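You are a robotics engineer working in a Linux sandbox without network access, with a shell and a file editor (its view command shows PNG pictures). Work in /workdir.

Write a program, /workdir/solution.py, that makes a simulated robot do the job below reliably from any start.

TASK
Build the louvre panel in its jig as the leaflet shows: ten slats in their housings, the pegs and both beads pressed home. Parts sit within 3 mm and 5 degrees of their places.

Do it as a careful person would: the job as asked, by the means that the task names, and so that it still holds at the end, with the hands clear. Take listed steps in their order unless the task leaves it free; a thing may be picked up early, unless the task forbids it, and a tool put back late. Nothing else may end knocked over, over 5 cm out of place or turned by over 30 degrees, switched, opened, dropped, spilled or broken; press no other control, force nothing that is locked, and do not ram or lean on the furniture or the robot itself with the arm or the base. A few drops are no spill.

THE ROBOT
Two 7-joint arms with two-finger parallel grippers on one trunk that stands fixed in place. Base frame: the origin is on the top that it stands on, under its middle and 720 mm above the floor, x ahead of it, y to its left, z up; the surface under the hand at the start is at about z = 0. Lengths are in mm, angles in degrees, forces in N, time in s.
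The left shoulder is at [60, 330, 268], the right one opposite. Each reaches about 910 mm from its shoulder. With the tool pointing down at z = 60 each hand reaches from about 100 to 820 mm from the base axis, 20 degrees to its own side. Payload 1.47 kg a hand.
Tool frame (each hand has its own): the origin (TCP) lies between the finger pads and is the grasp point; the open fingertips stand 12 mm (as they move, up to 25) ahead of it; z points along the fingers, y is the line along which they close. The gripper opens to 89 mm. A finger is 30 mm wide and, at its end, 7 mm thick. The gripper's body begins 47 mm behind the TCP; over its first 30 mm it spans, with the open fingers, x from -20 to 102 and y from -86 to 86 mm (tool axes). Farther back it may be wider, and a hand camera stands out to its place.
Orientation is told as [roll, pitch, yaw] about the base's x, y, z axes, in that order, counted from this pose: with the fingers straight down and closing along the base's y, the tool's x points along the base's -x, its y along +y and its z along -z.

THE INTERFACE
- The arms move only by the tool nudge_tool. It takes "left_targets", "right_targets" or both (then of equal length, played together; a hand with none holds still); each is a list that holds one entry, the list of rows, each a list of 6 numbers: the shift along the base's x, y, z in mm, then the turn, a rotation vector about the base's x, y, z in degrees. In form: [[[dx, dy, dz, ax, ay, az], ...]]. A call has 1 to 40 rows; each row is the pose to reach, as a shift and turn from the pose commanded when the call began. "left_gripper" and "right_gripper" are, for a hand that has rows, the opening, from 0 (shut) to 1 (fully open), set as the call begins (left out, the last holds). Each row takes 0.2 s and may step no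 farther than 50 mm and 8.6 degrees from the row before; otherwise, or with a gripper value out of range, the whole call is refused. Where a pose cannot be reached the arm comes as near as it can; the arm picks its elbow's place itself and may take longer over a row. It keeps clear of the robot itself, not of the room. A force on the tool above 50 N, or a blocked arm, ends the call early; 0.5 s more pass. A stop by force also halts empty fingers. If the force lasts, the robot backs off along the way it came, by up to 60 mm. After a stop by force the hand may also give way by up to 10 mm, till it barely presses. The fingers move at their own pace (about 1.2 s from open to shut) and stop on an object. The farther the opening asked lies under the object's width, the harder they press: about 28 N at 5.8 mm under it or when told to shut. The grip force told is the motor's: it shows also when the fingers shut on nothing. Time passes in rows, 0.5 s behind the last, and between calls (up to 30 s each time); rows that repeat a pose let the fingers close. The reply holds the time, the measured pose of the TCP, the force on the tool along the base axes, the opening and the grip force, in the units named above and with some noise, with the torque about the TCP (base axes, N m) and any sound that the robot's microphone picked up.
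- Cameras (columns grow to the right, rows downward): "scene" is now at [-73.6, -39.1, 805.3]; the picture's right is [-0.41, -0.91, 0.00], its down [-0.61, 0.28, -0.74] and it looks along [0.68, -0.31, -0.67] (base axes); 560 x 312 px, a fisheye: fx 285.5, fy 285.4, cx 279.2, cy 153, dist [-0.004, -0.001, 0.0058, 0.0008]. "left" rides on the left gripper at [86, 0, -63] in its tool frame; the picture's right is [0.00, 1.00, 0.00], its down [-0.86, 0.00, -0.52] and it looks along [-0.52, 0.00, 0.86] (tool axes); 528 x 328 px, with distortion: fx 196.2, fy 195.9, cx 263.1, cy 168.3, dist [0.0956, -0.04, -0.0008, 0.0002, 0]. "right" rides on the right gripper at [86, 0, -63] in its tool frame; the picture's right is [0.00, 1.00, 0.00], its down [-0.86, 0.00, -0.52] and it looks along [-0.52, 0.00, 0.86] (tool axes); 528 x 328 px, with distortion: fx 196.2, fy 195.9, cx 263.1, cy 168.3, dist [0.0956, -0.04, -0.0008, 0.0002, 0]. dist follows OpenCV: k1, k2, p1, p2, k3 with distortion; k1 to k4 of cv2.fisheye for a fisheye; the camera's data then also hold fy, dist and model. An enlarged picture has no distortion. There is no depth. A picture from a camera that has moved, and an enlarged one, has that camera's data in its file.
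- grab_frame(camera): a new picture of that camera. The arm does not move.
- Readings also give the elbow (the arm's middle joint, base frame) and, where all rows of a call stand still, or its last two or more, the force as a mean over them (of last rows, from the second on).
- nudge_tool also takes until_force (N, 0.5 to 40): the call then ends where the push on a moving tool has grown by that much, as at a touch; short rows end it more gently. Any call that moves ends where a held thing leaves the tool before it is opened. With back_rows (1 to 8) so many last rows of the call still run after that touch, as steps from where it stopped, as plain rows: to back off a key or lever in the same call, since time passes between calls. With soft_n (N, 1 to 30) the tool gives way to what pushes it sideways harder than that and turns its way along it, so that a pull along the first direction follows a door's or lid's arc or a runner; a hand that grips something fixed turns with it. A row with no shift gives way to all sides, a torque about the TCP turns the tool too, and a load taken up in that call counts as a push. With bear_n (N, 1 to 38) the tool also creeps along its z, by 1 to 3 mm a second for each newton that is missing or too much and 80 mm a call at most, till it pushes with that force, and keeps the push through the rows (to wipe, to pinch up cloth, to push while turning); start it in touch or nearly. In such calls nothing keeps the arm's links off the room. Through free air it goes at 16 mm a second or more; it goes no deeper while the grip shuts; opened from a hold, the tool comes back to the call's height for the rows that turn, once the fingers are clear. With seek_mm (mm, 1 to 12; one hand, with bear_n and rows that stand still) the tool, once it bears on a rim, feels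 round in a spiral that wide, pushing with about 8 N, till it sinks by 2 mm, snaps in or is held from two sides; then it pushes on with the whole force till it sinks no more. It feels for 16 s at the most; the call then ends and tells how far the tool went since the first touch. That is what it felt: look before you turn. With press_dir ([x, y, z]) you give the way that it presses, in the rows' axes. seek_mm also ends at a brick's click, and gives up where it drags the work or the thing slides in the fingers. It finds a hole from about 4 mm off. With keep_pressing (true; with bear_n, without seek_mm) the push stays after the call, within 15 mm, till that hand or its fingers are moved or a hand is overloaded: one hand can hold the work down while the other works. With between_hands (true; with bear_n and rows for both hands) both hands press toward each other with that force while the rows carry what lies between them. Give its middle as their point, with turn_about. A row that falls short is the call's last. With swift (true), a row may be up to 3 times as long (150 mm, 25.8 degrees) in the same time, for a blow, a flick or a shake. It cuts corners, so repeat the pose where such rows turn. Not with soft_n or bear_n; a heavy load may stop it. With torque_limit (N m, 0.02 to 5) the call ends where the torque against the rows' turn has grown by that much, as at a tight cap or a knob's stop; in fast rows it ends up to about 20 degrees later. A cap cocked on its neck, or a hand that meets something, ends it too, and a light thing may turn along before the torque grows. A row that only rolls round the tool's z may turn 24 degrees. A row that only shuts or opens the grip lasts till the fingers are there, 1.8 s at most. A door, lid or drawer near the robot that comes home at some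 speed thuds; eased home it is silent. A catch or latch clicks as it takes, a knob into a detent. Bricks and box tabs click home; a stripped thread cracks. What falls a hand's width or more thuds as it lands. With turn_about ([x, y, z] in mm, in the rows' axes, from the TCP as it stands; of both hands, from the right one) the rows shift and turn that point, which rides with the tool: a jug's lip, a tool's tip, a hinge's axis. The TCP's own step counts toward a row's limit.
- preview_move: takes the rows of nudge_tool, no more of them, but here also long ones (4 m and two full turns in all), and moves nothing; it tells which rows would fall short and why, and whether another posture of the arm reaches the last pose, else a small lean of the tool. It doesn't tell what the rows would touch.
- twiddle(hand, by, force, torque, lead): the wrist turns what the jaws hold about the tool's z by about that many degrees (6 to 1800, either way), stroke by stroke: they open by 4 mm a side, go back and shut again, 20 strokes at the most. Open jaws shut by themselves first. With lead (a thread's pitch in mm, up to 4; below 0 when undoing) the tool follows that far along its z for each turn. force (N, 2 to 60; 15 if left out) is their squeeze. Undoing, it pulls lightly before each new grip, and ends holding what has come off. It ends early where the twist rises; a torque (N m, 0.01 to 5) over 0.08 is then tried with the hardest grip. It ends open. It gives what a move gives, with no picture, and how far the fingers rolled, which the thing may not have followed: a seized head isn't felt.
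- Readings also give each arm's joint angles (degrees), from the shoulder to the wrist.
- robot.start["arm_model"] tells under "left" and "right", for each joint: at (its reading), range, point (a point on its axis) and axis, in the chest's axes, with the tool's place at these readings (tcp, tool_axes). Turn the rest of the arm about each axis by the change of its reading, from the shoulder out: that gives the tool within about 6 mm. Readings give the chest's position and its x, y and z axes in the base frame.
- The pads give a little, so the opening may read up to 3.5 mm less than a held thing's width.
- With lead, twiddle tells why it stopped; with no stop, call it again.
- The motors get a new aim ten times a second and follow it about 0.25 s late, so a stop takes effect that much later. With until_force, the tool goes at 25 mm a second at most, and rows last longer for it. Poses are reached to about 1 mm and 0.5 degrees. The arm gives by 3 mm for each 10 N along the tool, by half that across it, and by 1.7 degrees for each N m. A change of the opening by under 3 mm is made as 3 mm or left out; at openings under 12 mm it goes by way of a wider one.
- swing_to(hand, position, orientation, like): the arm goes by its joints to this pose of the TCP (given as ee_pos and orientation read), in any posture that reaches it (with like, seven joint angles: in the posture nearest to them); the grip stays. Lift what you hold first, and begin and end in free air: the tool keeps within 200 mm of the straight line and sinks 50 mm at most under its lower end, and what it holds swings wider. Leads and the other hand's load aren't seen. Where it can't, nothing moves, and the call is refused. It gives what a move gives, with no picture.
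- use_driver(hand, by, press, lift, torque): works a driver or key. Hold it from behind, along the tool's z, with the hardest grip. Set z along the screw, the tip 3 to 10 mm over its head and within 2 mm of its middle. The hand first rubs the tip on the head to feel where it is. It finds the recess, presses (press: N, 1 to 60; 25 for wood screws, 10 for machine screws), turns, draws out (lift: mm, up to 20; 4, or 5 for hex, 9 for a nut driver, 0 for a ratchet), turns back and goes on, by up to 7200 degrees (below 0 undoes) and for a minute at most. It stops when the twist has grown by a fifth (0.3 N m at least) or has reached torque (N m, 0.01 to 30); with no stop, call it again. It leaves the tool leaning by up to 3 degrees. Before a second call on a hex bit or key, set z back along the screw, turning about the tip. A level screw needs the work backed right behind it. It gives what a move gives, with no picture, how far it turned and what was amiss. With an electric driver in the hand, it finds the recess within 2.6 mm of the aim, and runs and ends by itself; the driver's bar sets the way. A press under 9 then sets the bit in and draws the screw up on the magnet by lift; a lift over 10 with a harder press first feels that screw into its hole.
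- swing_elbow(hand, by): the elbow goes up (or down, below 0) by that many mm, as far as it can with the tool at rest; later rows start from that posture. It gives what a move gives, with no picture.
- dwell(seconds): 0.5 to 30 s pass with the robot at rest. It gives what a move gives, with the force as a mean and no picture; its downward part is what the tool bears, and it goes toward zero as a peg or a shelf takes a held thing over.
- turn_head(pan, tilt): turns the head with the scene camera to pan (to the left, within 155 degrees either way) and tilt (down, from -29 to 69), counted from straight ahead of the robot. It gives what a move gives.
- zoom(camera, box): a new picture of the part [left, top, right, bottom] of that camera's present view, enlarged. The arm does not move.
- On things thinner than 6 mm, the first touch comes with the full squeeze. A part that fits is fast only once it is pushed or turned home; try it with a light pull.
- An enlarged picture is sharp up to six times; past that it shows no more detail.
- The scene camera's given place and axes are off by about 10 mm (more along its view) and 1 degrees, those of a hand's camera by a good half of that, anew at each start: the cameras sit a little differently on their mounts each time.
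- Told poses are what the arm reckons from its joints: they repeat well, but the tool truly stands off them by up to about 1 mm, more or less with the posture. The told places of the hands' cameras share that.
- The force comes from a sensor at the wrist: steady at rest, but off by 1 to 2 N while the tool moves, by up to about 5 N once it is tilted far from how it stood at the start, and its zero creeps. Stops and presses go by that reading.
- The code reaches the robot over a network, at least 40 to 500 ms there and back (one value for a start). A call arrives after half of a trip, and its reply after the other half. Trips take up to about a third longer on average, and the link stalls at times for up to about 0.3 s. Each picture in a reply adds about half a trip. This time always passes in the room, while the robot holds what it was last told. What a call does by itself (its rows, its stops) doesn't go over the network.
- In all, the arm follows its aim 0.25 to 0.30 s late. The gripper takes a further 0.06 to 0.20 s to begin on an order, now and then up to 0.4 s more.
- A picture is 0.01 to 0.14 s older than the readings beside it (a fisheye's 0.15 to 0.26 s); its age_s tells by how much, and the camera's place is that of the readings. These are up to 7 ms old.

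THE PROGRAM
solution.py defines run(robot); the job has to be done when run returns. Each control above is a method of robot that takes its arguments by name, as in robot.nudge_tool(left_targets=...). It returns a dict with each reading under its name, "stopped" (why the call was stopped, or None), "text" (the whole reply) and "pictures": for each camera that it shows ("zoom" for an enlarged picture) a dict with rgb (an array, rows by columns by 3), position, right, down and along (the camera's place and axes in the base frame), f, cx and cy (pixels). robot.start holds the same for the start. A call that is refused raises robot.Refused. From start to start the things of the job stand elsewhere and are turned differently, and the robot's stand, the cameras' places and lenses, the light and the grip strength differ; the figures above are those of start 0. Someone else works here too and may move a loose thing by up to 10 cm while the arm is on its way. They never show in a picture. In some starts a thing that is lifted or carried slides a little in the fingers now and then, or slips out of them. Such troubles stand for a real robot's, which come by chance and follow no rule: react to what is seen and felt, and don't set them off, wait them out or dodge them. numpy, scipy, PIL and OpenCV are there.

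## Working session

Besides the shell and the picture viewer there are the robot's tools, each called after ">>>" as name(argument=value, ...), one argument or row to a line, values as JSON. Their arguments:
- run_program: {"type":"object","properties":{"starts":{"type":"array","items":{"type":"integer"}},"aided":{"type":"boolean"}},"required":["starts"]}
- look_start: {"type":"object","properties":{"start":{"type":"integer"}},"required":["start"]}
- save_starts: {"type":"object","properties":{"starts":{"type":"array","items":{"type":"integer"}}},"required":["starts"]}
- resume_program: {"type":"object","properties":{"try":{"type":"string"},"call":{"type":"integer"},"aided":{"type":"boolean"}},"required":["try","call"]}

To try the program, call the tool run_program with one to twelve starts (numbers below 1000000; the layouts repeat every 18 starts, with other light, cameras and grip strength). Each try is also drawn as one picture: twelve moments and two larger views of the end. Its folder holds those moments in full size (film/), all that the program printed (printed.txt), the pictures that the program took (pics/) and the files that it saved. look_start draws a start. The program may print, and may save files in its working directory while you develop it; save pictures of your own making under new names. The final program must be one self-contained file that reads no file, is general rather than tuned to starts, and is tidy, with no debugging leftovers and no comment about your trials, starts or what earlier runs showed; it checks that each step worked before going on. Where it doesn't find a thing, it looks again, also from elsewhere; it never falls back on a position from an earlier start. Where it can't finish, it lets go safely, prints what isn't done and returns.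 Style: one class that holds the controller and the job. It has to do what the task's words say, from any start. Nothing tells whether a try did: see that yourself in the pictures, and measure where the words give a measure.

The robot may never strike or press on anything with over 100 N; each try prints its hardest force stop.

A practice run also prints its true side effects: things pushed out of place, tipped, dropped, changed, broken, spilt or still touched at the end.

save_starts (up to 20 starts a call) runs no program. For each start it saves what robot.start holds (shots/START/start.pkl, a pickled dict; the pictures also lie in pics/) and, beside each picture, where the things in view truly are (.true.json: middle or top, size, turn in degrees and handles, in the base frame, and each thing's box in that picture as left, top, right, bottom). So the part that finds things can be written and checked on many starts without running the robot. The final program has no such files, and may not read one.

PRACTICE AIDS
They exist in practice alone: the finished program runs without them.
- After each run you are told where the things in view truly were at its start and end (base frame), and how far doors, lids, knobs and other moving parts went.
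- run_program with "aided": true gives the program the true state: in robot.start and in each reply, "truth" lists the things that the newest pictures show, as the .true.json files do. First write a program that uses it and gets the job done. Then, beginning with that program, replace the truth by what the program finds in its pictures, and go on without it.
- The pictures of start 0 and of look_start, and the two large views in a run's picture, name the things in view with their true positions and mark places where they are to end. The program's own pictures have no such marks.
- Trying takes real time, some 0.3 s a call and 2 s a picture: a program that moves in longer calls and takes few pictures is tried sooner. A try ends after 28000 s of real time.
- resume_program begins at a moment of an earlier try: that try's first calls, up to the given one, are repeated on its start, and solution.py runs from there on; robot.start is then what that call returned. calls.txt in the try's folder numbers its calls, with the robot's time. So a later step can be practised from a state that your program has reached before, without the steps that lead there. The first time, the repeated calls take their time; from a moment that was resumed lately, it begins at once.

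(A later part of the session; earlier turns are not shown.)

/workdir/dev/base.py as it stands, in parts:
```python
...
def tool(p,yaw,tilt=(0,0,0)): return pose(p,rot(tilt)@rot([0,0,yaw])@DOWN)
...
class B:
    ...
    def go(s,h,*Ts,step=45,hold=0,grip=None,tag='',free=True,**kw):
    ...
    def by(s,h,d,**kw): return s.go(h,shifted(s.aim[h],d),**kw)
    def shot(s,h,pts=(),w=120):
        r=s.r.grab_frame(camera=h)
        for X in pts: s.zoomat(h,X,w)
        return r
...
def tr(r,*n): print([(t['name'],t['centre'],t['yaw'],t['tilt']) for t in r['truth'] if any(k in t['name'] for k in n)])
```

```bash
cd /workdir; cat runs/012*/printed.txt | cut -c1-500 | grep -v '^ [rl]' | sed 's/(left hand)//; s/; the comm.*//; s/.louvre slat., //g; s/\.0//g' | grep -v '^lift'
```

```text
touch r [415.5, 42, 91] [0.2, -0.2, 179.7] F [-0.5, -0.7, 0.5] T [04, 0, 0] w 0 21.5 J [63, 20, -17, 117, 8, 45, 41] row 9 (right hand): TOUCH; the  
softpress r [415.2, 41.6, 83] [-0.7, 0.7, -180] F [-0.4, -0.8, 35.1] T [06, -01, 01] w 0 22.2 J [62, 20, -17, 118, 8, 42, 40]  ['heard: snap']
grip l [436.5, 117.3, 66.7] [0, 0.1, 179.8] F [0, 0.1, 0.1] T [-03, -01, 0] w 5.9 27.3 J [35, 9, -5, 136, 1, 35, 28]  
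in l [495.8, 41, 75.4] [45.3, -0.1, 179.9] F [-2.7, -0.6, 2.2] T [-09, -0.2, 0.21] w 5.9 27.3 J [25, 20, -4, 126, 76, 44, -41]  
open l [496, 41.7, 75.4] [44.8, 0, 179.9] F [-1.4, 0.3, 0.5] T [02, -0.19, 0.16] w 10.7 0.2 J [25, 20, -4, 126, 75, 44, -40]  
[([607, 118, 33], 90, 0), ([607, 165, 33], 90, 0), ([607, 212, 33], 90, 0), ([607, 259, 33], 90, 0), ([607, 306, 33], 90, 0), ([496, -3, 32], 90, 46), ([437, 165, 33], 90, 0), ([437, 212, 33], 90, 0), ([437, 259, 33], 90, 0), ([437, 306, 33], 90, 0)]
grip l [436.7, 164.6, 66.8] [0.2, 0.1, -179.7] F [-0.1, 0.3, 0.2] T [-06, -02, -01] w 5.9 27.2 J [32, 5, -8, 141, 2, 34, 23]  
in l [496.1, 3.2, 65.9] [45, 0.2, -179.8] F [-1.1, -0.4, 3] T [-0.12, -0.18, 0.19] w 5.9 27.8 J [28, 24, -2, 122, 79, 41, -40]  
open l [496.1, 3.4, 66] [45, 0.2, -179.9] F [-1.6, 0, 3.5] T [-08, -0.17, 0.16] w 10.7 0 J [28, 24, -2, 122, 79, 41, -40]  
[([607, 118, 33], 90, 0), ([607, 165, 33], 90, 0), ([607, 212, 33], 90, 0), ([607, 259, 33], 90, 0), ([607, 306, 33], 90, 0), ([496, -2, 32], 90, 46), ([497, -30, 32], 90, 46), ([437, 212, 33], 90, 0), ([437, 259, 33], 90, 0), ([437, 306, 33], 90, 0)]
grip l [436.7, 211.8, 66.8] [-0.1, 0, 180] F [-0.2, 0.5, -0.1] T [-09, -04, 0] w 5.9 27.2 J [29, 3, -12, 144, 1, 33, 17]  
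in l [495.9, -22.4, 67.8] [45.2, -0.1, 179.9] F [-1.4, -1.9, 1.1] T [-03, -0.16, 0.17] w 5.9 27 J [31, 25, -2, 120, 80, 40, -38] row 18 : TOUCH; the  
open l [495.9, -21.8, 68.5] [44.8, -0.1, 179.9] F [-2.4, -1, 1.8] T [-0.13, -0.19, 0.19] w 10.7 0 J [31, 25, -2, 120, 79, 40, -37]  
[([607, 118, 33], 90, 0), ([607, 165, 33], 90, 0), ([607, 212, 33], 90, 0), ([607, 259, 33], 90, 0), ([607, 306, 33], 90, 0), ([496, -2, 32], 90, 46), ([497, -30, 32], 90, 46), ([496, -58, 32], 90, 46), ([437, 259, 33], 90, 0), ([437, 306, 33], 90, 0)]
grip l [437.2, 258.4, 67.3] [-0.3, 0, -179.8] F [-0.2, -0.1, 0] T [-01, -05, -02] w 5.9 27 J [26, 1, -15, 146, 0, 33, 11]  
in l [497.1, -52.1, 66] [45.3, 0, 179.9] F [-1.5, -0.3, 2.7] T [-04, -0.18, 0.18] w 5.9 27.4 J [33, 28, -1, 117, 80, 38, -36]  
open l [497.2, -52.4, 66.5] [45.1, 0, 179.9] F [-2.2, 0.1, 3.7] T [-06, -0.17, 0.17] w 10.7 0.1 J [33, 27, -1, 117, 80, 38, -36]  
[([607, 118, 33], 90, 0), ([607, 165, 33], 90, 0), ([607, 212, 33], 90, 0), ([607, 259, 33], 90, 0), ([607, 306, 33], 90, 0), ([496, -2, 32], 90, 46), ([497, -30, 32], 90, 46), ([496, -58, 32], 90, 46), ([497, -86, 32], 90, 46), ([437, 306, 33], 90, 0)]
grip l [437.2, 306, 66.8] [0.2, 0, -179.9] F [0.1, 0.3, 0.2] T [-06, 01, 0] w 5.9 27 J [21, 0, -18, 148, 0, 32, 3]  
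in l [497.1, -79.9, 66.3] [45, 0, -180] F [-1.5, -0.3, 2.5] T [-07, -0.15, 0.19] w 5.9 27.5 J [36, 30, 0, 114, 80, 36, -33]  
open l [497.2, -80.4, 66.7] [45, 0, 180] F [-2, -0.3, 3.6] T [-05, -0.16, 0.16] w 10.4 0.1 J [36, 30, 0, 114, 80, 36, -33]  
[([607, 118, 33], 90, 0), ([607, 165, 33], 90, 0), ([607, 212, 33], 90, 0), ([607, 259, 33], 90, 0), ([607, 306, 33], 90, 0), ([496, -2, 32], 90, 46), ([497, -30, 32], 90, 46), ([496, -58, 32], 90, 46), ([497, -86, 32], 90, 46), ([497, -114, 32], 90, 46)]
grip l [606.8, 118.1, 67.1] [0.1, 0.2, -179.9] F [-0.1, 0.2, -0.1] T [-03, -01, -01] w 5.9 27 J [42, 36, -25, 99, 19, 50, 9]  
in l [496.5, -108.7, 65.4] [45, 0, 179.9] F [-1.9, -0.6, 1.5] T [-04, -0.16, 0.25] w 5.9 27.2 J [37, 32, 2, 110, 80, 34, -30]  
open l [496.5, -108.4, 65.9] [45.1, 0, 179.9] F [-2, -1.7, 2.4] T [-04, -0.19, 0.18] w 10.7 0.1 J [37, 32, 2, 110, 80, 34, -31]  
[([497, -142, 32], 90, 46), ([607, 165, 33], 90, 0), ([607, 212, 33], 90, 0), ([607, 259, 33], 90, 0), ([607, 306, 33], 90, 0), ([496, -2, 32], 90, 46), ([497, -30, 32], 90, 46), ([496, -58, 32], 90, 46), ([497, -86, 32], 90, 46), ([497, -114, 32], 90, 46)]
grip l [607.3, 164.2, 67.3] [0, 0, 180] F [-0.2, 0.4, -0.1] T [-07, -04, -01] w 5.9 27 J [40, 34, -26, 102, 19, 49, 4]  
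in l [497.2, -135.8, 66.5] [45.1, 0, -179.9] F [-1, -0.2, 0.8] T [-06, -0.21, 0.15] w 5.9 26.5 J [39, 34, 2, 106, 79, 32, -28]  
open l [496.9, -136.8, 66.9] [45.2, 0.1, -179.9] F [-1.6, -0.5, 2.4] T [-0.11, -0.19, 0.17] w 10.4 0 J [39, 34, 2, 106, 79, 32, -28]  
[([497, -142, 32], 90, 46), ([497, -170, 32], 90, 46), ([607, 212, 33], 90, 0), ([607, 259, 33], 90, 0), ([607, 306, 33], 90, 0), ([496, -2, 32], 90, 46), ([497, -30, 32], 90, 46), ([496, -58, 32], 90, 46), ([497, -86, 32], 90, 46), ([497, -114, 32], 90, 46)]
grip l [606.8, 212.9, 67.1] [0.2, 0, -179.9] F [-0.2, 0.3, 0] T [-05, -05, 0] w 5.9 26.8 J [36, 32, -27, 106, 19, 47, -1]  
in l [496.7, -164.5, 65.7] [44.8, 0.1, 179.8] F [-1.3, 0.7, 0.8] T [-06, -0.12, 0.21] w 5.9 27.5 J [40, 37, 3, 102, 77, 30, -24]  
open l [496.7, -165.2, 66.8] [44.9, 0.2, 179.8] F [-1.4, -0.8, 2.8] T [-06, -0.17, 0.16] w 10.4 0.1 J [40, 37, 3, 102, 77, 30, -24]  
[([497, -142, 32], 90, 46), ([497, -170, 32], 90, 46), ([497, -198, 32], 90, 46), ([607, 259, 33], 90, 0), ([607, 306, 33], 90, 0), ([496, -2, 32], 90, 46), ([497, -30, 32], 90, 46), ([496, -58, 32], 90, 46), ([497, -86, 32], 90, 46), ([497, -114, 32], 90, 46)]
grip l [607.5, 259.4, 66.7] [-0.1, 0, -179.9] F [-0.4, 0.2, 0] T [-03, -08, -01] w 5.9 26.9 J [33, 31, -28, 108, 19, 46, -5]  
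in l [497.8, -192.2, 65.8] [45.1, 0, 179.9] F [-1.6, 0.6, 0.1] T [-04, -0.2, 0.18] w 5.9 27.7 J [42, 40, 3, 97, 76, 30, -20]  
open l [497.6, -192.9, 66.9] [45.3, 0, 179.8] F [-1.7, -0.8, 2.7] T [-06, -0.21, 0.2] w 10.4 0 J [42, 40, 3, 97, 76, 30, -20]  
[([497, -142, 32], 90, 46), ([497, -170, 32], 90, 46), ([497, -198, 32], 90, 46), ([498, -226, 32], 90, 46), ([607, 306, 33], 90, 0), ([496, -2, 32], 90, 46), ([497, -30, 32], 90, 46), ([496, -58, 32], 90, 46), ([497, -86, 32], 90, 46), ([497, -114, 32], 90, 46)]
grip l [607.5, 306.3, 66.6] [-0.1, 0, 179.9] F [0, 0.3, 0] T [-06, -01, -01] w 5.9 27.1 J [29, 30, -29, 109, 20, 46, -11]  
in l [498.1, -220.6, 65.6] [44.8, 0, -179.9] F [-1.4, 0, 0.4] T [04, -0.18, 0.15] w 5.9 27.4 J [44, 43, 4, 92, 72, 28, -15]  
open l [498, -221, 66.9] [44.9, 0, -179.9] F [-1.7, -1, 2.8] T [-04, -0.21, 0.19] w 10.4 0 J [44, 43, 4, 92, 72, 28, -15]  
[([497, -142, 32], 90, 46), ([497, -170, 32], 90, 46), ([497, -198, 32], 90, 46), ([498, -226, 32], 90, 46), ([498, -254, 32], 90, 46), ([496, -2, 32], 90, 46), ([497, -30, 32], 90, 46), ([496, -58, 32], 90, 46), ([497, -86, 32], 90, 46), ([497, -114, 32], 90, 46)]
```

```bash
cd /workdir && ls && ls dev runs && cat dev/base.py && cat dev/vis.py
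```

```text
dev
pics
runs
shots
solution.py
start0
dev:
base.py
cal006.npy
cal1.py
mont.py
o1.py
vis.py

runs:
002_start1
003_start0
004_start0
005_start0
006_start1
007_start1
008_start1
009_start1
010_start1
011_start1
012_start1
import numpy as np, json
from scipy.spatial.transform import Rotation as Rot
np.set_printoptions(precision=2,suppress=True,linewidth=200)
DOWN=np.diag([-1.,1,-1])
def rot(v): return Rot.from_rotvec(np.radians(np.asarray(v,float))).as_matrix()
def rvec(R): return np.degrees(Rot.from_matrix(R).as_rotvec())
def pose(p=(0,0,0),R=np.eye(3)):
    T=np.eye(4); T[:3,:3]=R; T[:3,3]=p; return T
def tool(p,yaw,tilt=(0,0,0)): return pose(p,rot(tilt)@rot([0,0,yaw])@DOWN)
def shifted(T,d):
    T=T.copy(); T[:3,3]+=d; return T
CAMP=np.array([86,0,-63.]); CAMR=np.array([0,1.,0]); CAMD=np.array([-.856,0,-.517]); CAMA=np.array([-.517,0,.856])
class B:
    def __init__(s,robot):
        s.r=robot; s.s=robot.start; s.aim={h:s.at(h) for h in('left','right')}; s.n={h:1 for h in s.aim}
    def at(s,h): return pose(s.s[h+'_ee_pos'],Rot.from_euler('xyz',s.s[h+'_orientation'],degrees=True).as_matrix()@DOWN)
    def p(s,h): return np.array(s.s[h+'_ee_pos'])
    def F(s,h): return np.array(s.s[h+'_contact_force'])
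    def rep(s,h,tag=''):
        r=s.s
        extra=[l for l in r['text'].split('\n') if not l.startswith(('left','right','chest','head','clock','stopped'))]
        print(tag,h[0],r[h+'_ee_pos'],r[h+'_orientation'],'F',r[h+'_contact_force'],'T',r[h+'_torque'],'w',r[h+'_grip_width'],r[h+'_gripper_force'],'J',np.round(r[h+'_joint angles']).astype(int).tolist(),(r['stopped'] or '')[:90].replace('stopped in ','').replace('the force on the tool changed by as much as was asked','TOUCH')[:60],extra or '')
    def split(s,h,R):
        z=R[:,2]; ax=np.cross([0,0,-1],z); n=np.linalg.norm(ax)
        sw=ax/max(n,1e-9)*np.degrees(np.arctan2(n,-z[2])); M=rot(-sw)@R@DOWN
        yaw=np.degrees(np.arctan2(M[1,0],M[0,0])); lo=-25 if h=='left' else -335
        return np.r_[sw,(yaw-lo)%360+lo]
    def go(s,h,*Ts,step=45,hold=0,grip=None,tag='',free=True,**kw):
        path=[]; A=s.aim[h]
        for T in Ts or [A]:
            a,b=s.split(h,A[:3,:3]),s.split(h,T[:3,:3]); d=T[:3,3]-A[:3,3]
            n=max(1,int(np.ceil(max(np.linalg.norm(d)/step,(np.linalg.norm((b-a)[:3])+abs(b[3]-a[3]))/8))))
            for t in np.arange(1,n+1)/n:
                c=a+(b-a)*t; path.append(tool(A[:3,3]+d*t,c[3],c[:3]))
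            A=T
        path+=[path[-1]]*hold
        while path:
            A=s.aim[h]; rows=[]
            for T in path[:40]:
                rv=rvec(T[:3,:3]@A[:3,:3].T)
                if np.linalg.norm(rv)>165: break
                rows.append([float(v) for v in np.r_[T[:3,3]-A[:3,3],rv]])
            a={h+'_targets':[rows]}; a.update(kw)
            if grip is not None: a[h+'_gripper']=min(1,grip/88.8)
            s.s=s.r.nudge_tool(**a); end=path[len(rows)-1]; path=path[len(rows):]
            M=s.at(h)
            if s.s['stopped'] and 'lies on the row' in s.s['stopped']:
                d=end[:3,3]-A[:3,3]; d/=np.linalg.norm(d); s.aim[h]=shifted(A,d*(d@(M[:3,3]-A[:3,3]))); s.n[h]=min(s.n[h],1); break
            if s.s['stopped'] or 'bear_n' in kw or 'soft_n' in kw:
                s.aim[h]=M; s.n[h]=0; break
            s.aim[h]=end.copy()
            if free and np.linalg.norm(s.F(h)[:2])<2 and s.F(h)[2]<1.5:
                s.n[h]+=1; k=1/min(s.n[h],8)
                s.aim[h]=pose(end[:3,3]+k*(M[:3,3]-end[:3,3]),rot(k*rvec(M[:3,:3]@end[:3,:3].T))@end[:3,:3])
        s.rep(h,tag); return s.s
    def by(s,h,d,**kw): return s.go(h,shifted(s.aim[h],d),**kw)
    def shot(s,h,pts=(),w=120):
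        r=s.r.grab_frame(camera=h)
        for X in pts: s.zoomat(h,X,w)
        return r
    def zoomat(b,h,X,w):
        T=b.at(h); v=T[:3,:3].T@(np.array(X,float)-T[:3,3])-CAMP
        x,y=v@CAMR/(v@CAMA),v@CAMD/(v@CAMA); r=x*x+y*y; g=1+.0956*r-.04*r*r
        u,v=263+196*x*g,168+196*y*g; hh=w*328/528
        u=min(max(u,w/2),528-w/2); v=min(max(v,hh/2),328-hh/2)
        return b.r.zoom(camera=h,box=[u-w/2,v-hh/2,u+w/2,v+hh/2])
def tr(r,*n): print([(t['name'],t['centre'],t['yaw'],t['tilt']) for t in r['truth'] if any(k in t['name'] for k in n)])
import numpy as np, json, cv2, glob
from PIL import Image
from scipy.spatial.transform import Rotation as Rot
from scipy.optimize import least_squares
OFF=np.array([-.5,-.5])
def load(f):
    d=json.load(open(f[:-4]+'.json')); d={k:(np.array(v) if isinstance(v,list) else v) for k,v in d.items()}
    d['rgb']=np.array(Image.open(f).convert('RGB')); d['file']=f; return d
class Cam:
    def __init__(s,p,cal=np.zeros(6)):
        R=np.array([p['right'],p['down'],p['along']]).T
        u,_,vt=np.linalg.svd(R); R=u@vt
        s.C=p['position']+R@cal[:3]; s.R=R@Rot.from_rotvec(cal[3:6]).as_matrix()
        s.f=np.array([p['f'],p.get('fy',p['f'])]); s.c=np.array([p['cx'],p['cy']])+OFF; s.d=p.get('dist',np.zeros(5)); s.p=p
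    def dis(s,n):
        k1,k2,p1,p2,k3=s.d; x,y=n[...,0],n[...,1]; r=x*x+y*y; g=1+k1*r+k2*r*r+k3*r**3
        return np.stack([x*g+2*p1*x*y+p2*(r+2*x*x),y*g+p1*(r+2*y*y)+2*p2*x*y],-1)
    def proj(s,X):
        v=(np.asarray(X,float)-s.C)@s.R
        return s.dis(v[...,:2]/v[...,2:])*s.f+s.c
    def ray(s,uv):
        t=(np.asarray(uv,float)-s.c)/s.f; n=t.copy()
        for _ in range(20): n=n+(t-s.dis(n))
        return np.concatenate([n,np.ones(n.shape[:-1]+(1,))],-1)@s.R.T
    def plane(s,uv,z,ax=2):
        d=s.ray(uv); return s.C+d*((z-s.C[ax])/d[...,ax])[...,None]
def ortho(cam,O,U,V,ur,vr,ppm,grid=10):
    us=np.arange(ur[0],ur[1],1/ppm); vs=np.arange(vr[0],vr[1],1/ppm)
    X=np.array(O,float)+us[None,:,None]*np.array(U,float)+vs[:,None,None]*np.array(V,float)
    uv=cam.proj(X).astype(np.float32)
    im=cv2.remap(cam.p['rgb'],uv[...,0],uv[...,1],cv2.INTER_CUBIC)
    if grid:
        for u in np.arange(np.ceil(ur[0]/grid)*grid,ur[1],grid):
            x=int(round((u-ur[0])*ppm)); cv2.putText(im,'%g'%u,(x+1,10),0,0.35,(255,0,255),1)
            for v in np.arange(np.ceil(vr[0]/grid)*grid,vr[1],grid):
                y=int(round((v-vr[0])*ppm)); cv2.drawMarker(im,(x,y),(0,0,255),0,5,1)
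        for v in np.arange(np.ceil(vr[0]/grid)*grid,vr[1],grid):
            y=int(round((v-vr[0])*ppm)); cv2.putText(im,'%g'%v,(0,y),0,0.35,(255,0,255),1)
    return im
def blob(cam,X,r):
    uv=cam.proj(X); H,W=cam.p['rgb'].shape[:2]
    v=(np.array(X)-cam.C)@cam.R
    if v[2]<20 or (v[0]**2+v[1]**2)/v[2]**2>2.2: return None
    rp=r*cam.f[0]/v[2]; w=int(rp*1.5+cam.f[0]*0.05)
    if not(rp+3<uv[0]<W-rp-3 and rp+3<uv[1]<H-rp-3): return None
    x0,y0=max(0,int(uv[0])-w),max(0,int(uv[1])-w)
    g=cam.p['rgb'][y0:int(uv[1])+w,x0:int(uv[0])+w,1].astype(float)
    best=None
    n,l,st,ce=cv2.connectedComponentsWithStats((g<0.6*np.percentile(g,75)).astype(np.uint8))
    for i in range(1,n):
        a=st[i,4]/(np.pi*rp*rp)
        if st[i,0]==0 or st[i,1]==0 or st[i,0]+st[i,2]==g.shape[1] or st[i,1]+st[i,3]==g.shape[0]: continue
        if 0.4<a<1.6:
            m=cv2.dilate((l==i).astype(np.uint8),np.ones((5,5)))>0
            bg=np.median(g[(cv2.dilate(m.astype(np.uint8),np.ones((3,3)))>0)&~m])
            wt=np.clip((bg*0.9-g)/(bg*0.6),0,1)*m; yy,xx=np.mgrid[:g.shape[0],:g.shape[1]]
            c=np.array([(wt*xx).sum(),(wt*yy).sum()])/wt.sum()+[x0,y0]
            d=np.linalg.norm(c-uv)
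            if best is None or d<best[0]: best=(d,c,a)
    return best
```

```bash
cd /workdir && cat solution.py | sed -n '/^def run/,$p' && ls runs/012_start1/pics && tail -30 runs/012_start1/printed.txt
```

```text
def run(robot):
    b=B(robot); h='right'
    b.go(h,tool([415,43,130],180),grip=0)
    b.go(h,tool([415,43,104],180))
    b.by(h,[0,0,-25],step=2,until_force=3,tag='touch')
    b.go(h,hold=20,bear_n=35,soft_n=2,tag='softpress')
    b.by(h,[0,0,60]); b.go(h)
    b.go(h,tool([450,-450,280],180),grip=88.8)
    h='left'
    u=np.array([0,1,1])/2**.5
    b.go(h,tool([480,250,200],180),grip=20)
    for n in range(10):
        k=9-n; P=np.array([607 if n>4 else 437,118+47*(n%5),33.]); D=9
        off=18-D+25.1
        b.go(h,tool(P+[0,0,off+50],180),grip=20)
        b.go(h,tool(P+[0,0,off],180),step=15)
        b.go(h,grip=0,tag='grip',free=False)
        e=P-b.p(h)+[0,0,off]
        b.by(h,[0,0,50],step=10,tag='lift')
        if n==0: b.shot(h)
        C=np.array([497-e[0],-127-126+28*k,33]); TL=[-45,0,0]
        b.go(h,tool(C+u*(off+75),180,TL))
        b.go(h,tool(C+u*(off+48),180,TL),step=10)
        if n in(0,3): b.shot(h,[C+[68,18,18],C+[-68,18,18]],90)
        rem=26 if n==0 else 12
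        b.go(h,tool(C+u*(off+rem),180,TL),step=2,until_force=5,tag='in')
        if n in(0,3): b.shot(h)
        b.go(h,grip=11,tag='open',free=False)
        b.by(h,u*45,step=10)
        tr(b.shot(h),'slat')
187_left.json
187_left.png
190_left.json
190_left.png
191_zoom.json
191_zoom.png
192_zoom.json
192_zoom.png
195_left.json
195_left.png
198_left.json
198_left.png
209_left.json
209_left.png
220_left.json
220_left.png
227_left.json
227_left.png
228_zoom.json
228_zoom.png
229_zoom.json
229_zoom.png
232_left.json
232_left.png
235_left.json
235_left.png
246_left.json
246_left.png
257_left.json
257_left.png
268_left.json
268_left.png
278_left.json
278_left.png
289_left.json
289_left.png
300_left.json
300_left.png
 l [607.3, 212.7, 117.5] [0.2, 0.0, -179.9] F [0.1, 0.3, 0.0] T [-0.05, 0.0, -0.01] w 20.0 0.1 J [36, 26, -28, 104, 15, 53, 2]  
 l [607.1, 213.1, 66.7] [0.2, 0.0, -179.9] F [-0.2, 0.3, 0.1] T [-0.05, -0.05, 0.0] w 20.0 0.0 J [36, 32, -27, 106, 20, 47, -1]  
grip l [606.8, 212.9, 67.1] [0.2, 0.0, -179.9] F [-0.2, 0.3, 0.0] T [-0.05, -0.05, 0.0] w 5.9 26.8 J [36, 32, -27, 106, 19, 47, -1]  
lift l [606.8, 212.9, 117.0] [0.2, 0.0, -179.9] F [0.0, 0.4, 0.0] T [-0.07, 0.0, -0.01] w 5.9 27.3 J [38, 27, -29, 104, 16, 53, 2]  
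 l [496.4, -120.2, 110.3] [44.8, 0.2, 179.8] F [-1.5, 0.6, 0.2] T [-0.02, -0.19, 0.16] w 5.9 26.7 J [38, 27, 1, 110, 74, 34, -22]  
 l [497.4, -138.8, 91.5] [44.8, 0.3, 179.8] F [-1.2, 0.4, 0.2] T [-0.01, -0.16, 0.14] w 5.9 27.5 J [39, 31, 2, 107, 75, 33, -23]  
in l [496.7, -164.5, 65.7] [44.8, 0.1, 179.8] F [-1.3, 0.7, 0.8] T [-0.06, -0.12, 0.21] w 5.9 27.5 J [40, 37, 3, 102, 77, 30, -24]  
open l [496.7, -165.2, 66.8] [44.9, 0.2, 179.8] F [-1.4, -0.8, 2.8] T [-0.06, -0.17, 0.16] w 10.4 0.1 J [40, 37, 3, 102, 77, 30, -24]  
 l [496.8, -132.5, 98.1] [44.8, 0.2, 179.9] F [-1.8, 0.3, 0.1] T [-0.01, -0.23, 0.19] w 10.7 0.0 J [38, 30, 2, 108, 74, 33, -23]  
[('louvre slat', [497.0, -142.0, 32.0], 90.0, 46), ('louvre slat', [497.0, -170.0, 32.0], 90.0, 46), ('louvre slat', [497.0, -198.0, 32.0], 90.0, 46), ('louvre slat', [607.0, 259.0, 33.0], 90.0, 0), ('louvre slat', [607.0, 306.0, 33.0], 90.0, 0), ('louvre slat', [496.0, -2.0, 32.0], 90.0, 46), ('louvre slat', [497.0, -30.0, 32.0], 90.0, 46), ('louvre slat', [496.0, -58.0, 32.0], 90.0, 46), ('louvre slat', [497.0, -86.0, 32.0], 90.0, 46), ('louvre slat', [497.0, -114.0, 32.0], 90.0, 46)]
 l [606.6, 259.3, 116.9] [-0.2, 0.0, -179.9] F [-0.3, -0.2, -0.1] T [0.0, -0.04, -0.01] w 20.0 0.0 J [35, 26, -31, 106, 16, 53, -3]  
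 l [606.7, 259.6, 66.9] [-0.1, 0.0, -179.9] F [-0.4, 0.4, 0.4] T [-0.06, -0.07, 0.0] w 20.0 0.0 J [33, 30, -28, 108, 19, 46, -5]  
grip l [607.5, 259.4, 66.7] [-0.1, 0.0, -179.9] F [-0.4, 0.2, 0.0] T [-0.03, -0.08, -0.01] w 5.9 26.9 J [33, 31, -28, 108, 19, 46, -5]  
lift l [606.8, 259.3, 117.2] [-0.1, 0.0, -179.9] F [-0.2, 0.1, -0.3] T [-0.03, -0.04, -0.01] w 5.9 27.5 J [34, 25, -30, 106, 15, 53, -3]  
 l [497.0, -148.5, 110.2] [45.2, -0.1, 179.9] F [-1.6, 0.7, 0.3] T [-0.02, -0.21, 0.18] w 5.9 27.0 J [40, 30, 1, 106, 74, 34, -20]  
 l [497.1, -167.3, 90.5] [45.2, -0.1, 179.8] F [-1.3, 0.4, 0.2] T [0.0, -0.17, 0.13] w 5.9 27.5 J [41, 34, 2, 102, 75, 32, -20]  
in l [497.8, -192.2, 65.8] [45.1, 0.0, 179.9] F [-1.6, 0.6, 0.1] T [-0.04, -0.2, 0.18] w 5.9 27.7 J [42, 40, 3, 97, 76, 30, -20]  
open l [497.6, -192.9, 66.9] [45.3, 0.0, 179.8] F [-1.7, -0.8, 2.7] T [-0.06, -0.21, 0.2] w 10.4 0.0 J [42, 40, 3, 97, 76, 30, -20]  
 l [497.7, -160.3, 96.7] [45.0, -0.1, 180.0] F [-1.7, 0.3, 0.1] T [-0.01, -0.21, 0.19] w 10.7 0.0 J [40, 33, 2, 104, 74, 32, -20]  
[('louvre slat', [497.0, -142.0, 32.0], 90.0, 46), ('louvre slat', [497.0, -170.0, 32.0], 90.0, 46), ('louvre slat', [497.0, -198.0, 32.0], 90.0, 46), ('louvre slat', [498.0, -226.0, 32.0], 90.0, 46), ('louvre slat', [607.0, 306.0, 33.0], 90.0, 0), ('louvre slat', [496.0, -2.0, 32.0], 90.0, 46), ('louvre slat', [497.0, -30.0, 32.0], 90.0, 46), ('louvre slat', [496.0, -58.0, 32.0], 90.0, 46), ('louvre slat', [497.0, -86.0, 32.0], 90.0, 46), ('louvre slat', [497.0, -114.0, 32.0], 90.0, 46)]
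 l [607.2, 307.6, 116.9] [0.0, 0.0, 180.0] F [-0.2, 1.0, -0.3] T [-0.11, -0.04, 0.0] w 20.0 0.0 J [31, 25, -32, 107, 16, 52, -9]  
 l [607.0, 305.5, 67.1] [-0.1, 0.0, 179.9] F [0.0, 0.2, 0.1] T [-0.05, -0.01, -0.01] w 20.0 0.0 J [29, 30, -29, 109, 20, 46, -11]  
grip l [607.5, 306.3, 66.6] [-0.1, 0.0, 179.9] F [0.0, 0.3, 0.0] T [-0.06, -0.01, -0.01] w 5.9 27.1 J [29, 30, -29, 109, 20, 46, -11]  
lift l [606.8, 305.8, 117.6] [-0.1, 0.0, 179.9] F [0.0, 0.1, -0.4] T [-0.03, 0.0, -0.02] w 5.9 27.0 J [30, 25, -31, 107, 16, 52, -8]  
 l [497.2, -176.5, 109.8] [44.9, 0.0, -179.9] F [-1.3, 0.5, -0.2] T [-0.05, -0.17, 0.14] w 5.9 27.3 J [42, 33, 2, 101, 72, 32, -16]  
 l [497.3, -195.0, 91.4] [44.8, 0.0, -179.9] F [-1.5, 0.5, 0.5] T [0.03, -0.19, 0.16] w 5.9 27.0 J [43, 37, 2, 98, 72, 30, -16]  
in l [498.1, -220.6, 65.6] [44.8, 0.0, -179.9] F [-1.4, 0.0, 0.4] T [0.04, -0.18, 0.15] w 5.9 27.4 J [44, 43, 4, 92, 72, 28, -15]  
open l [498.0, -221.0, 66.9] [44.9, 0.0, -179.9] F [-1.7, -1.0, 2.8] T [-0.04, -0.21, 0.19] w 10.4 0.0 J [44, 43, 4, 92, 72, 28, -15]  
 l [497.7, -189.0, 97.7] [44.8, 0.0, -179.9] F [-1.3, 0.5, 0.4] T [0.0, -0.17, 0.14] w 10.7 0.1 J [42, 36, 3, 99, 71, 30, -15]  
[('louvre slat', [497.0, -142.0, 32.0], 90.0, 46), ('louvre slat', [497.0, -170.0, 32.0], 90.0, 46), ('louvre slat', [497.0, -198.0, 32.0], 90.0, 46), ('louvre slat', [498.0, -226.0, 32.0], 90.0, 46), ('louvre slat', [498.0, -254.0, 32.0], 90.0, 46), ('louvre slat', [496.0, -2.0, 32.0], 90.0, 46), ('louvre slat', [497.0, -30.0, 32.0], 90.0, 46), ('louvre slat', [496.0, -58.0, 32.0], 90.0, 46), ('louvre slat', [497.0, -86.0, 32.0], 90.0, 46), ('louvre slat', [497.0, -114.0, 32.0], 90.0, 46)]
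```

```bash
cd /workdir && cat dev/mont.py; P=runs/012_start1/pics; python3 dev/mont.py /tmp/m.png 3 1 $P/187_left.png $P/190_left.png $P/191_zoom.png $P/192_zoom.png $P/195_left.png $P/198_left.png $P/227_left.png $P/228_zoom.png $P/300_left.png; cat shots/1/pics/000_scene.true.json | head -c 3000
```

```text
import sys,glob
from PIL import Image, ImageDraw
def mont(fs,out,cols=3,scale=1.0,label=True):
    ims=[Image.open(f).convert('RGB') for f in fs]
    w=int(max(i.width for i in ims)*scale); h=int(max(i.height for i in ims)*scale)
    rows=(len(ims)+cols-1)//cols
    W=Image.new('RGB',(w*cols,h*rows))
    for i,(f,im) in enumerate(zip(fs,ims)):
        im=im.resize((int(im.width*scale),int(im.height*scale)),Image.LANCZOS)
        if label: ImageDraw.Draw(im).text((3,3),f.split('/')[-1],fill=(255,0,255))
        W.paste(im,((i%cols)*w,(i//cols)*h))
    W.save(out)
if __name__=='__main__':
    mont(sys.argv[4:],sys.argv[1],int(sys.argv[2]),float(sys.argv[3]))
{"time_s": 0.0, "things": [{"name": "closing stile", "centre": [660.0, -127.0, 32.0], "size": [380.0, 36.0, 34.0], "yaw": 90.0, "tilt": 0, "foot_top_z": [15.0, 49.0], "box": [214, 225, 277, 249]}, {"name": "louvre rail", "centre": [442.0, -576.0, 32.0], "size": [40.0, 200.0, 34.0], "yaw": 109.0, "tilt": 0, "foot_top_z": [15.0, 49.0], "box": [372, 228, 425, 277]}, {"name": "louvre rail", "centre": [467.0, -480.0, 32.0], "size": [40.0, 200.0, 34.0], "yaw": 90.0, "tilt": 0, "foot_top_z": [15.0, 49.0], "box": [354, 229, 394, 278]}, {"name": "louvre slat", "centre": [607.0, 118.0, 33.0], "size": [6.0, 144.0, 36.0], "yaw": 90.0, "tilt": 0, "foot_top_z": [15.0, 51.0], "box": [198, 236, 204, 273]}, {"name": "louvre slat", "centre": [607.0, 165.0, 33.0], "size": [6.0, 144.0, 36.0], "yaw": 90.0, "tilt": 0, "foot_top_z":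 [15.0, 51.0], "box": [185, 238, 193, 274]}, {"name": "louvre slat", "centre": [607.0, 212.0, 33.0], "size": [6.0, 144.0, 36.0], "yaw": 90.0, "tilt": 0, "foot_top_z": [15.0, 51.0], "box": [172, 253, 180, 275]}, {"name": "louvre slat", "centre": [607.0, 259.0, 33.0], "size": [6.0, 144.0, 36.0], "yaw": 90.0, "tilt": 0, "foot_top_z": [15.0, 51.0], "box": [158, 242, 170, 277]}, {"name": "louvre slat", "centre": [607.0, 306.0, 33.0], "size": [6.0, 144.0, 36.0], "yaw": 90.0, "tilt": 0, "foot_top_z": [15.0, 51.0], "box": [145, 244, 159, 278]}, {"name": "louvre slat", "centre": [437.0, 118.0, 33.0], "size": [6.0, 144.0, 36.0], "yaw": 90.0, "tilt": 0, "foot_top_z": [15.0, 51.0], "box": [199, 273, 207, 315]}, {"name": "louvre slat", "centre": [437.0, 165.0, 33.0], "size": [6.0, 144.0, 36.0], "yaw": 90.0, "tilt": 0, "foot_top_z": [15.0, 51.0], "box": [183, 273, 195, 316]}, {"name": "louvre slat", "centre": [437.0, 212.0, 33.0], "size": [6.0, 144.0, 36.0], "yaw": 90.0, "tilt": 0, "foot_top_z": [15.0, 51.0], "box": [168, 275, 183, 318]}, {"name": "louvre slat", "centre": [437.0, 259.0, 33.0], "size": [6.0, 144.0, 36.0], "yaw": 90.0, "tilt": 0, "foot_top_z": [15.0, 51.0], "box": [153, 275, 170, 319]}, {"name": "louvre slat", "centre": [437.0, 306.0, 33.0], "size": [6.0, 144.0, 36.0], "yaw": 90.0, "tilt": 0, "foot_top_z": [15.0, 51.0], "box": [138, 275, 158, 320]}, {"name": "cover bead", "centre": [522.0, -417.0, 26.0], "size": [296.0, 26.0, 18.0], "yaw": -180.0, "tilt": 0, "foot_top_z": [17.0, 35.0], "box": [332, 218, 375, 282]}, {"name": "oak peg", "centre": [637.0, -567.0, 39.0], "size": [13.0, 13.0, 42.0], "yaw": 90.0, "tilt": 0, "foot_top_z": [18.0, 60.0]}, {"name": "oak peg", "centre": [637.0, -531.0, 39.0], "size": [13.0, 13.0, 42.0], "yaw": 90.0, "tilt": 0, "foot_top_z": [18.0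, 60.0]}]}
```

View /tmp/m.png

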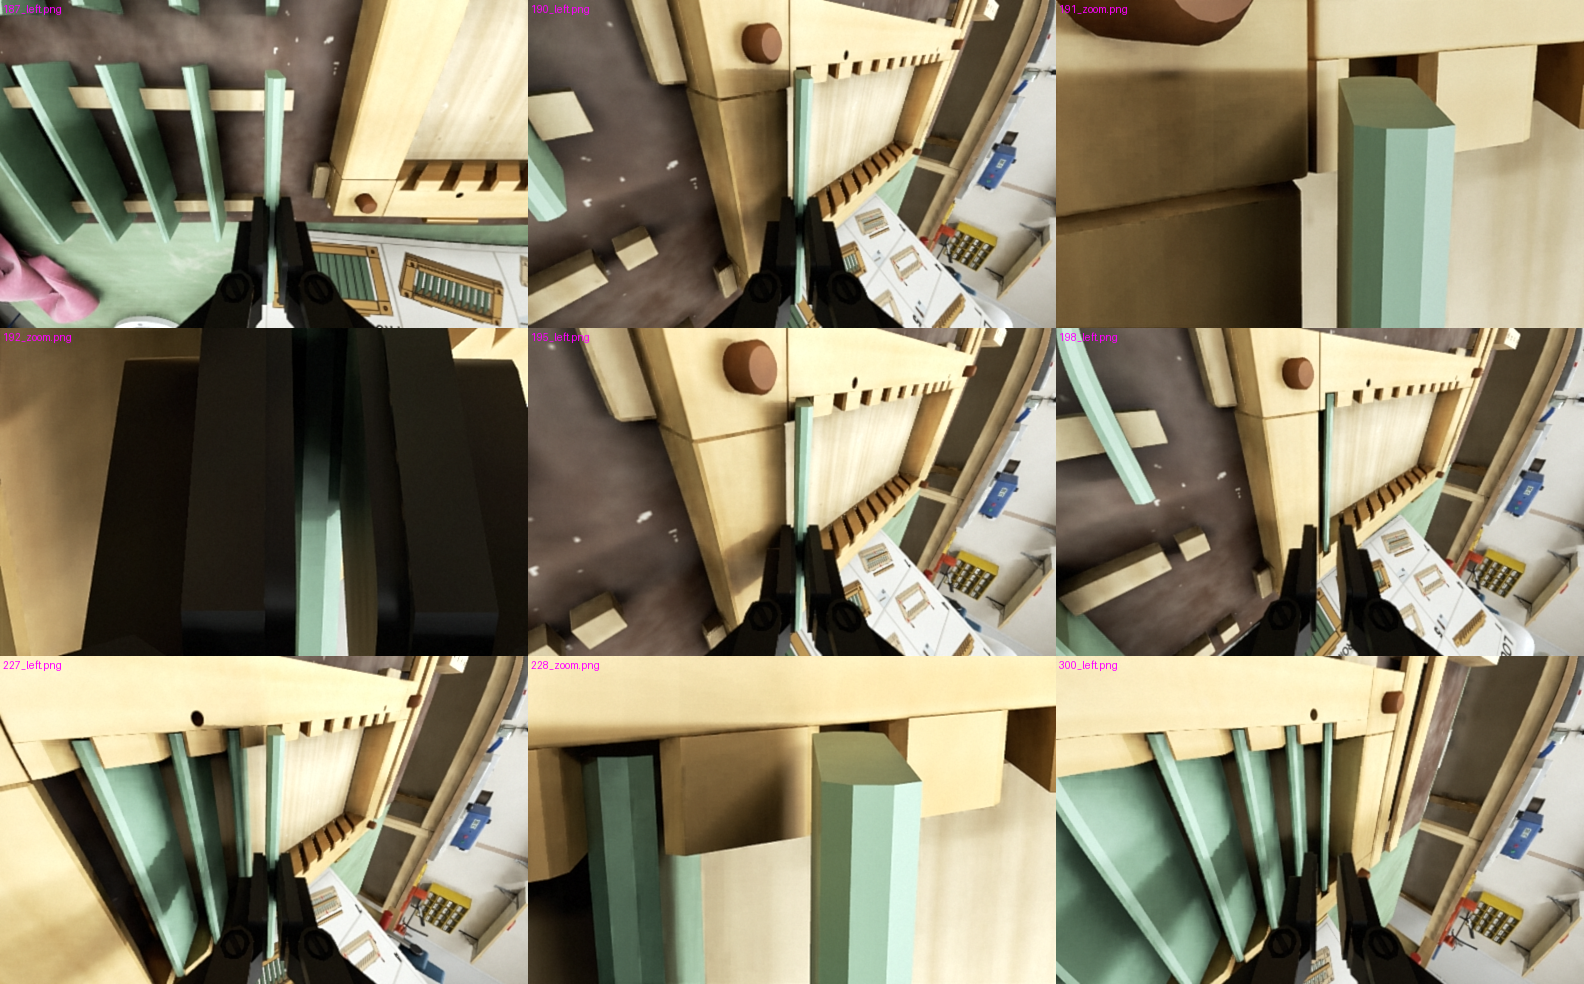

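View /workdir/start0/pics/000_scene.png

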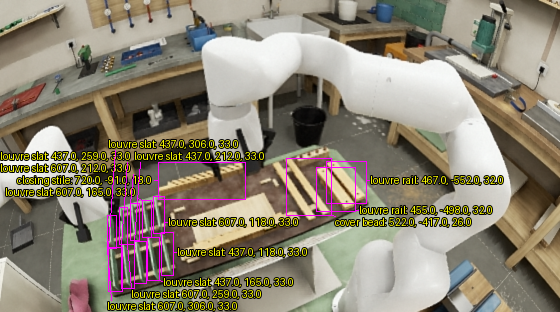

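```bash
cd /workdir && cat dev/base.py > solution.py && cat >> solution.py <<'EOF'
def run(robot):
    b=B(robot); h='left'
    b.by(h,[0,60,100])
    b.go(h,tool([430,300,250],180),grip=60)
    h='right'
    for y,x in((-363,574),(-417,420)):
        b.go(h,tool([522,y,150],-180),grip=42)
        b.shot(h,[[622,y,30]],100)
        b.go(h,tool([522,y,52.1],-180),step=20)
        b.go(h,grip=0,tag='grip',free=False)
        b.by(h,[0,0,70],step=15,tag='lift')
        b.shot(h)
        b.go(h,tool([x,-127,130],-90))
        b.shot(h)
        b.go(h,tool([x,-127,90],-90),step=15)
        b.shot(h,[[x,-27,49]],100)
        b.by(h,[0,0,-18],step=2,until_force=5,tag='touch')
        b.go(h,hold=4,tag='rest',free=False)
        b.go(h,hold=15,bear_n=12,soft_n=2,tag='bear12')
        b.go(h,grip=42,tag='open',free=False)
        b.by(h,[0,0,60])
        tr(b.shot(h),'bead')
        for dy in (100,-100):
            b.go(h,tool([x,-127+dy,105],-90),grip=0)
            b.by(h,[0,0,-28],step=2,until_force=3,tag='touch')
            b.go(h,hold=15,bear_n=33,soft_n=2,tag='press')
            b.by(h,[0,0,60])
        for dy in (100,-100):
            b.go(h,tool([x,-127+dy,100],-90),grip=0)
            b.by(h,[0,0,-28],step=2,until_force=3,tag='touch')
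            b.by(h,[0,0,30])
        b.go(h,tool([x,-127,200],-90))
        tr(b.shot(h),'bead')
EOF
```

```text
(no output)
```

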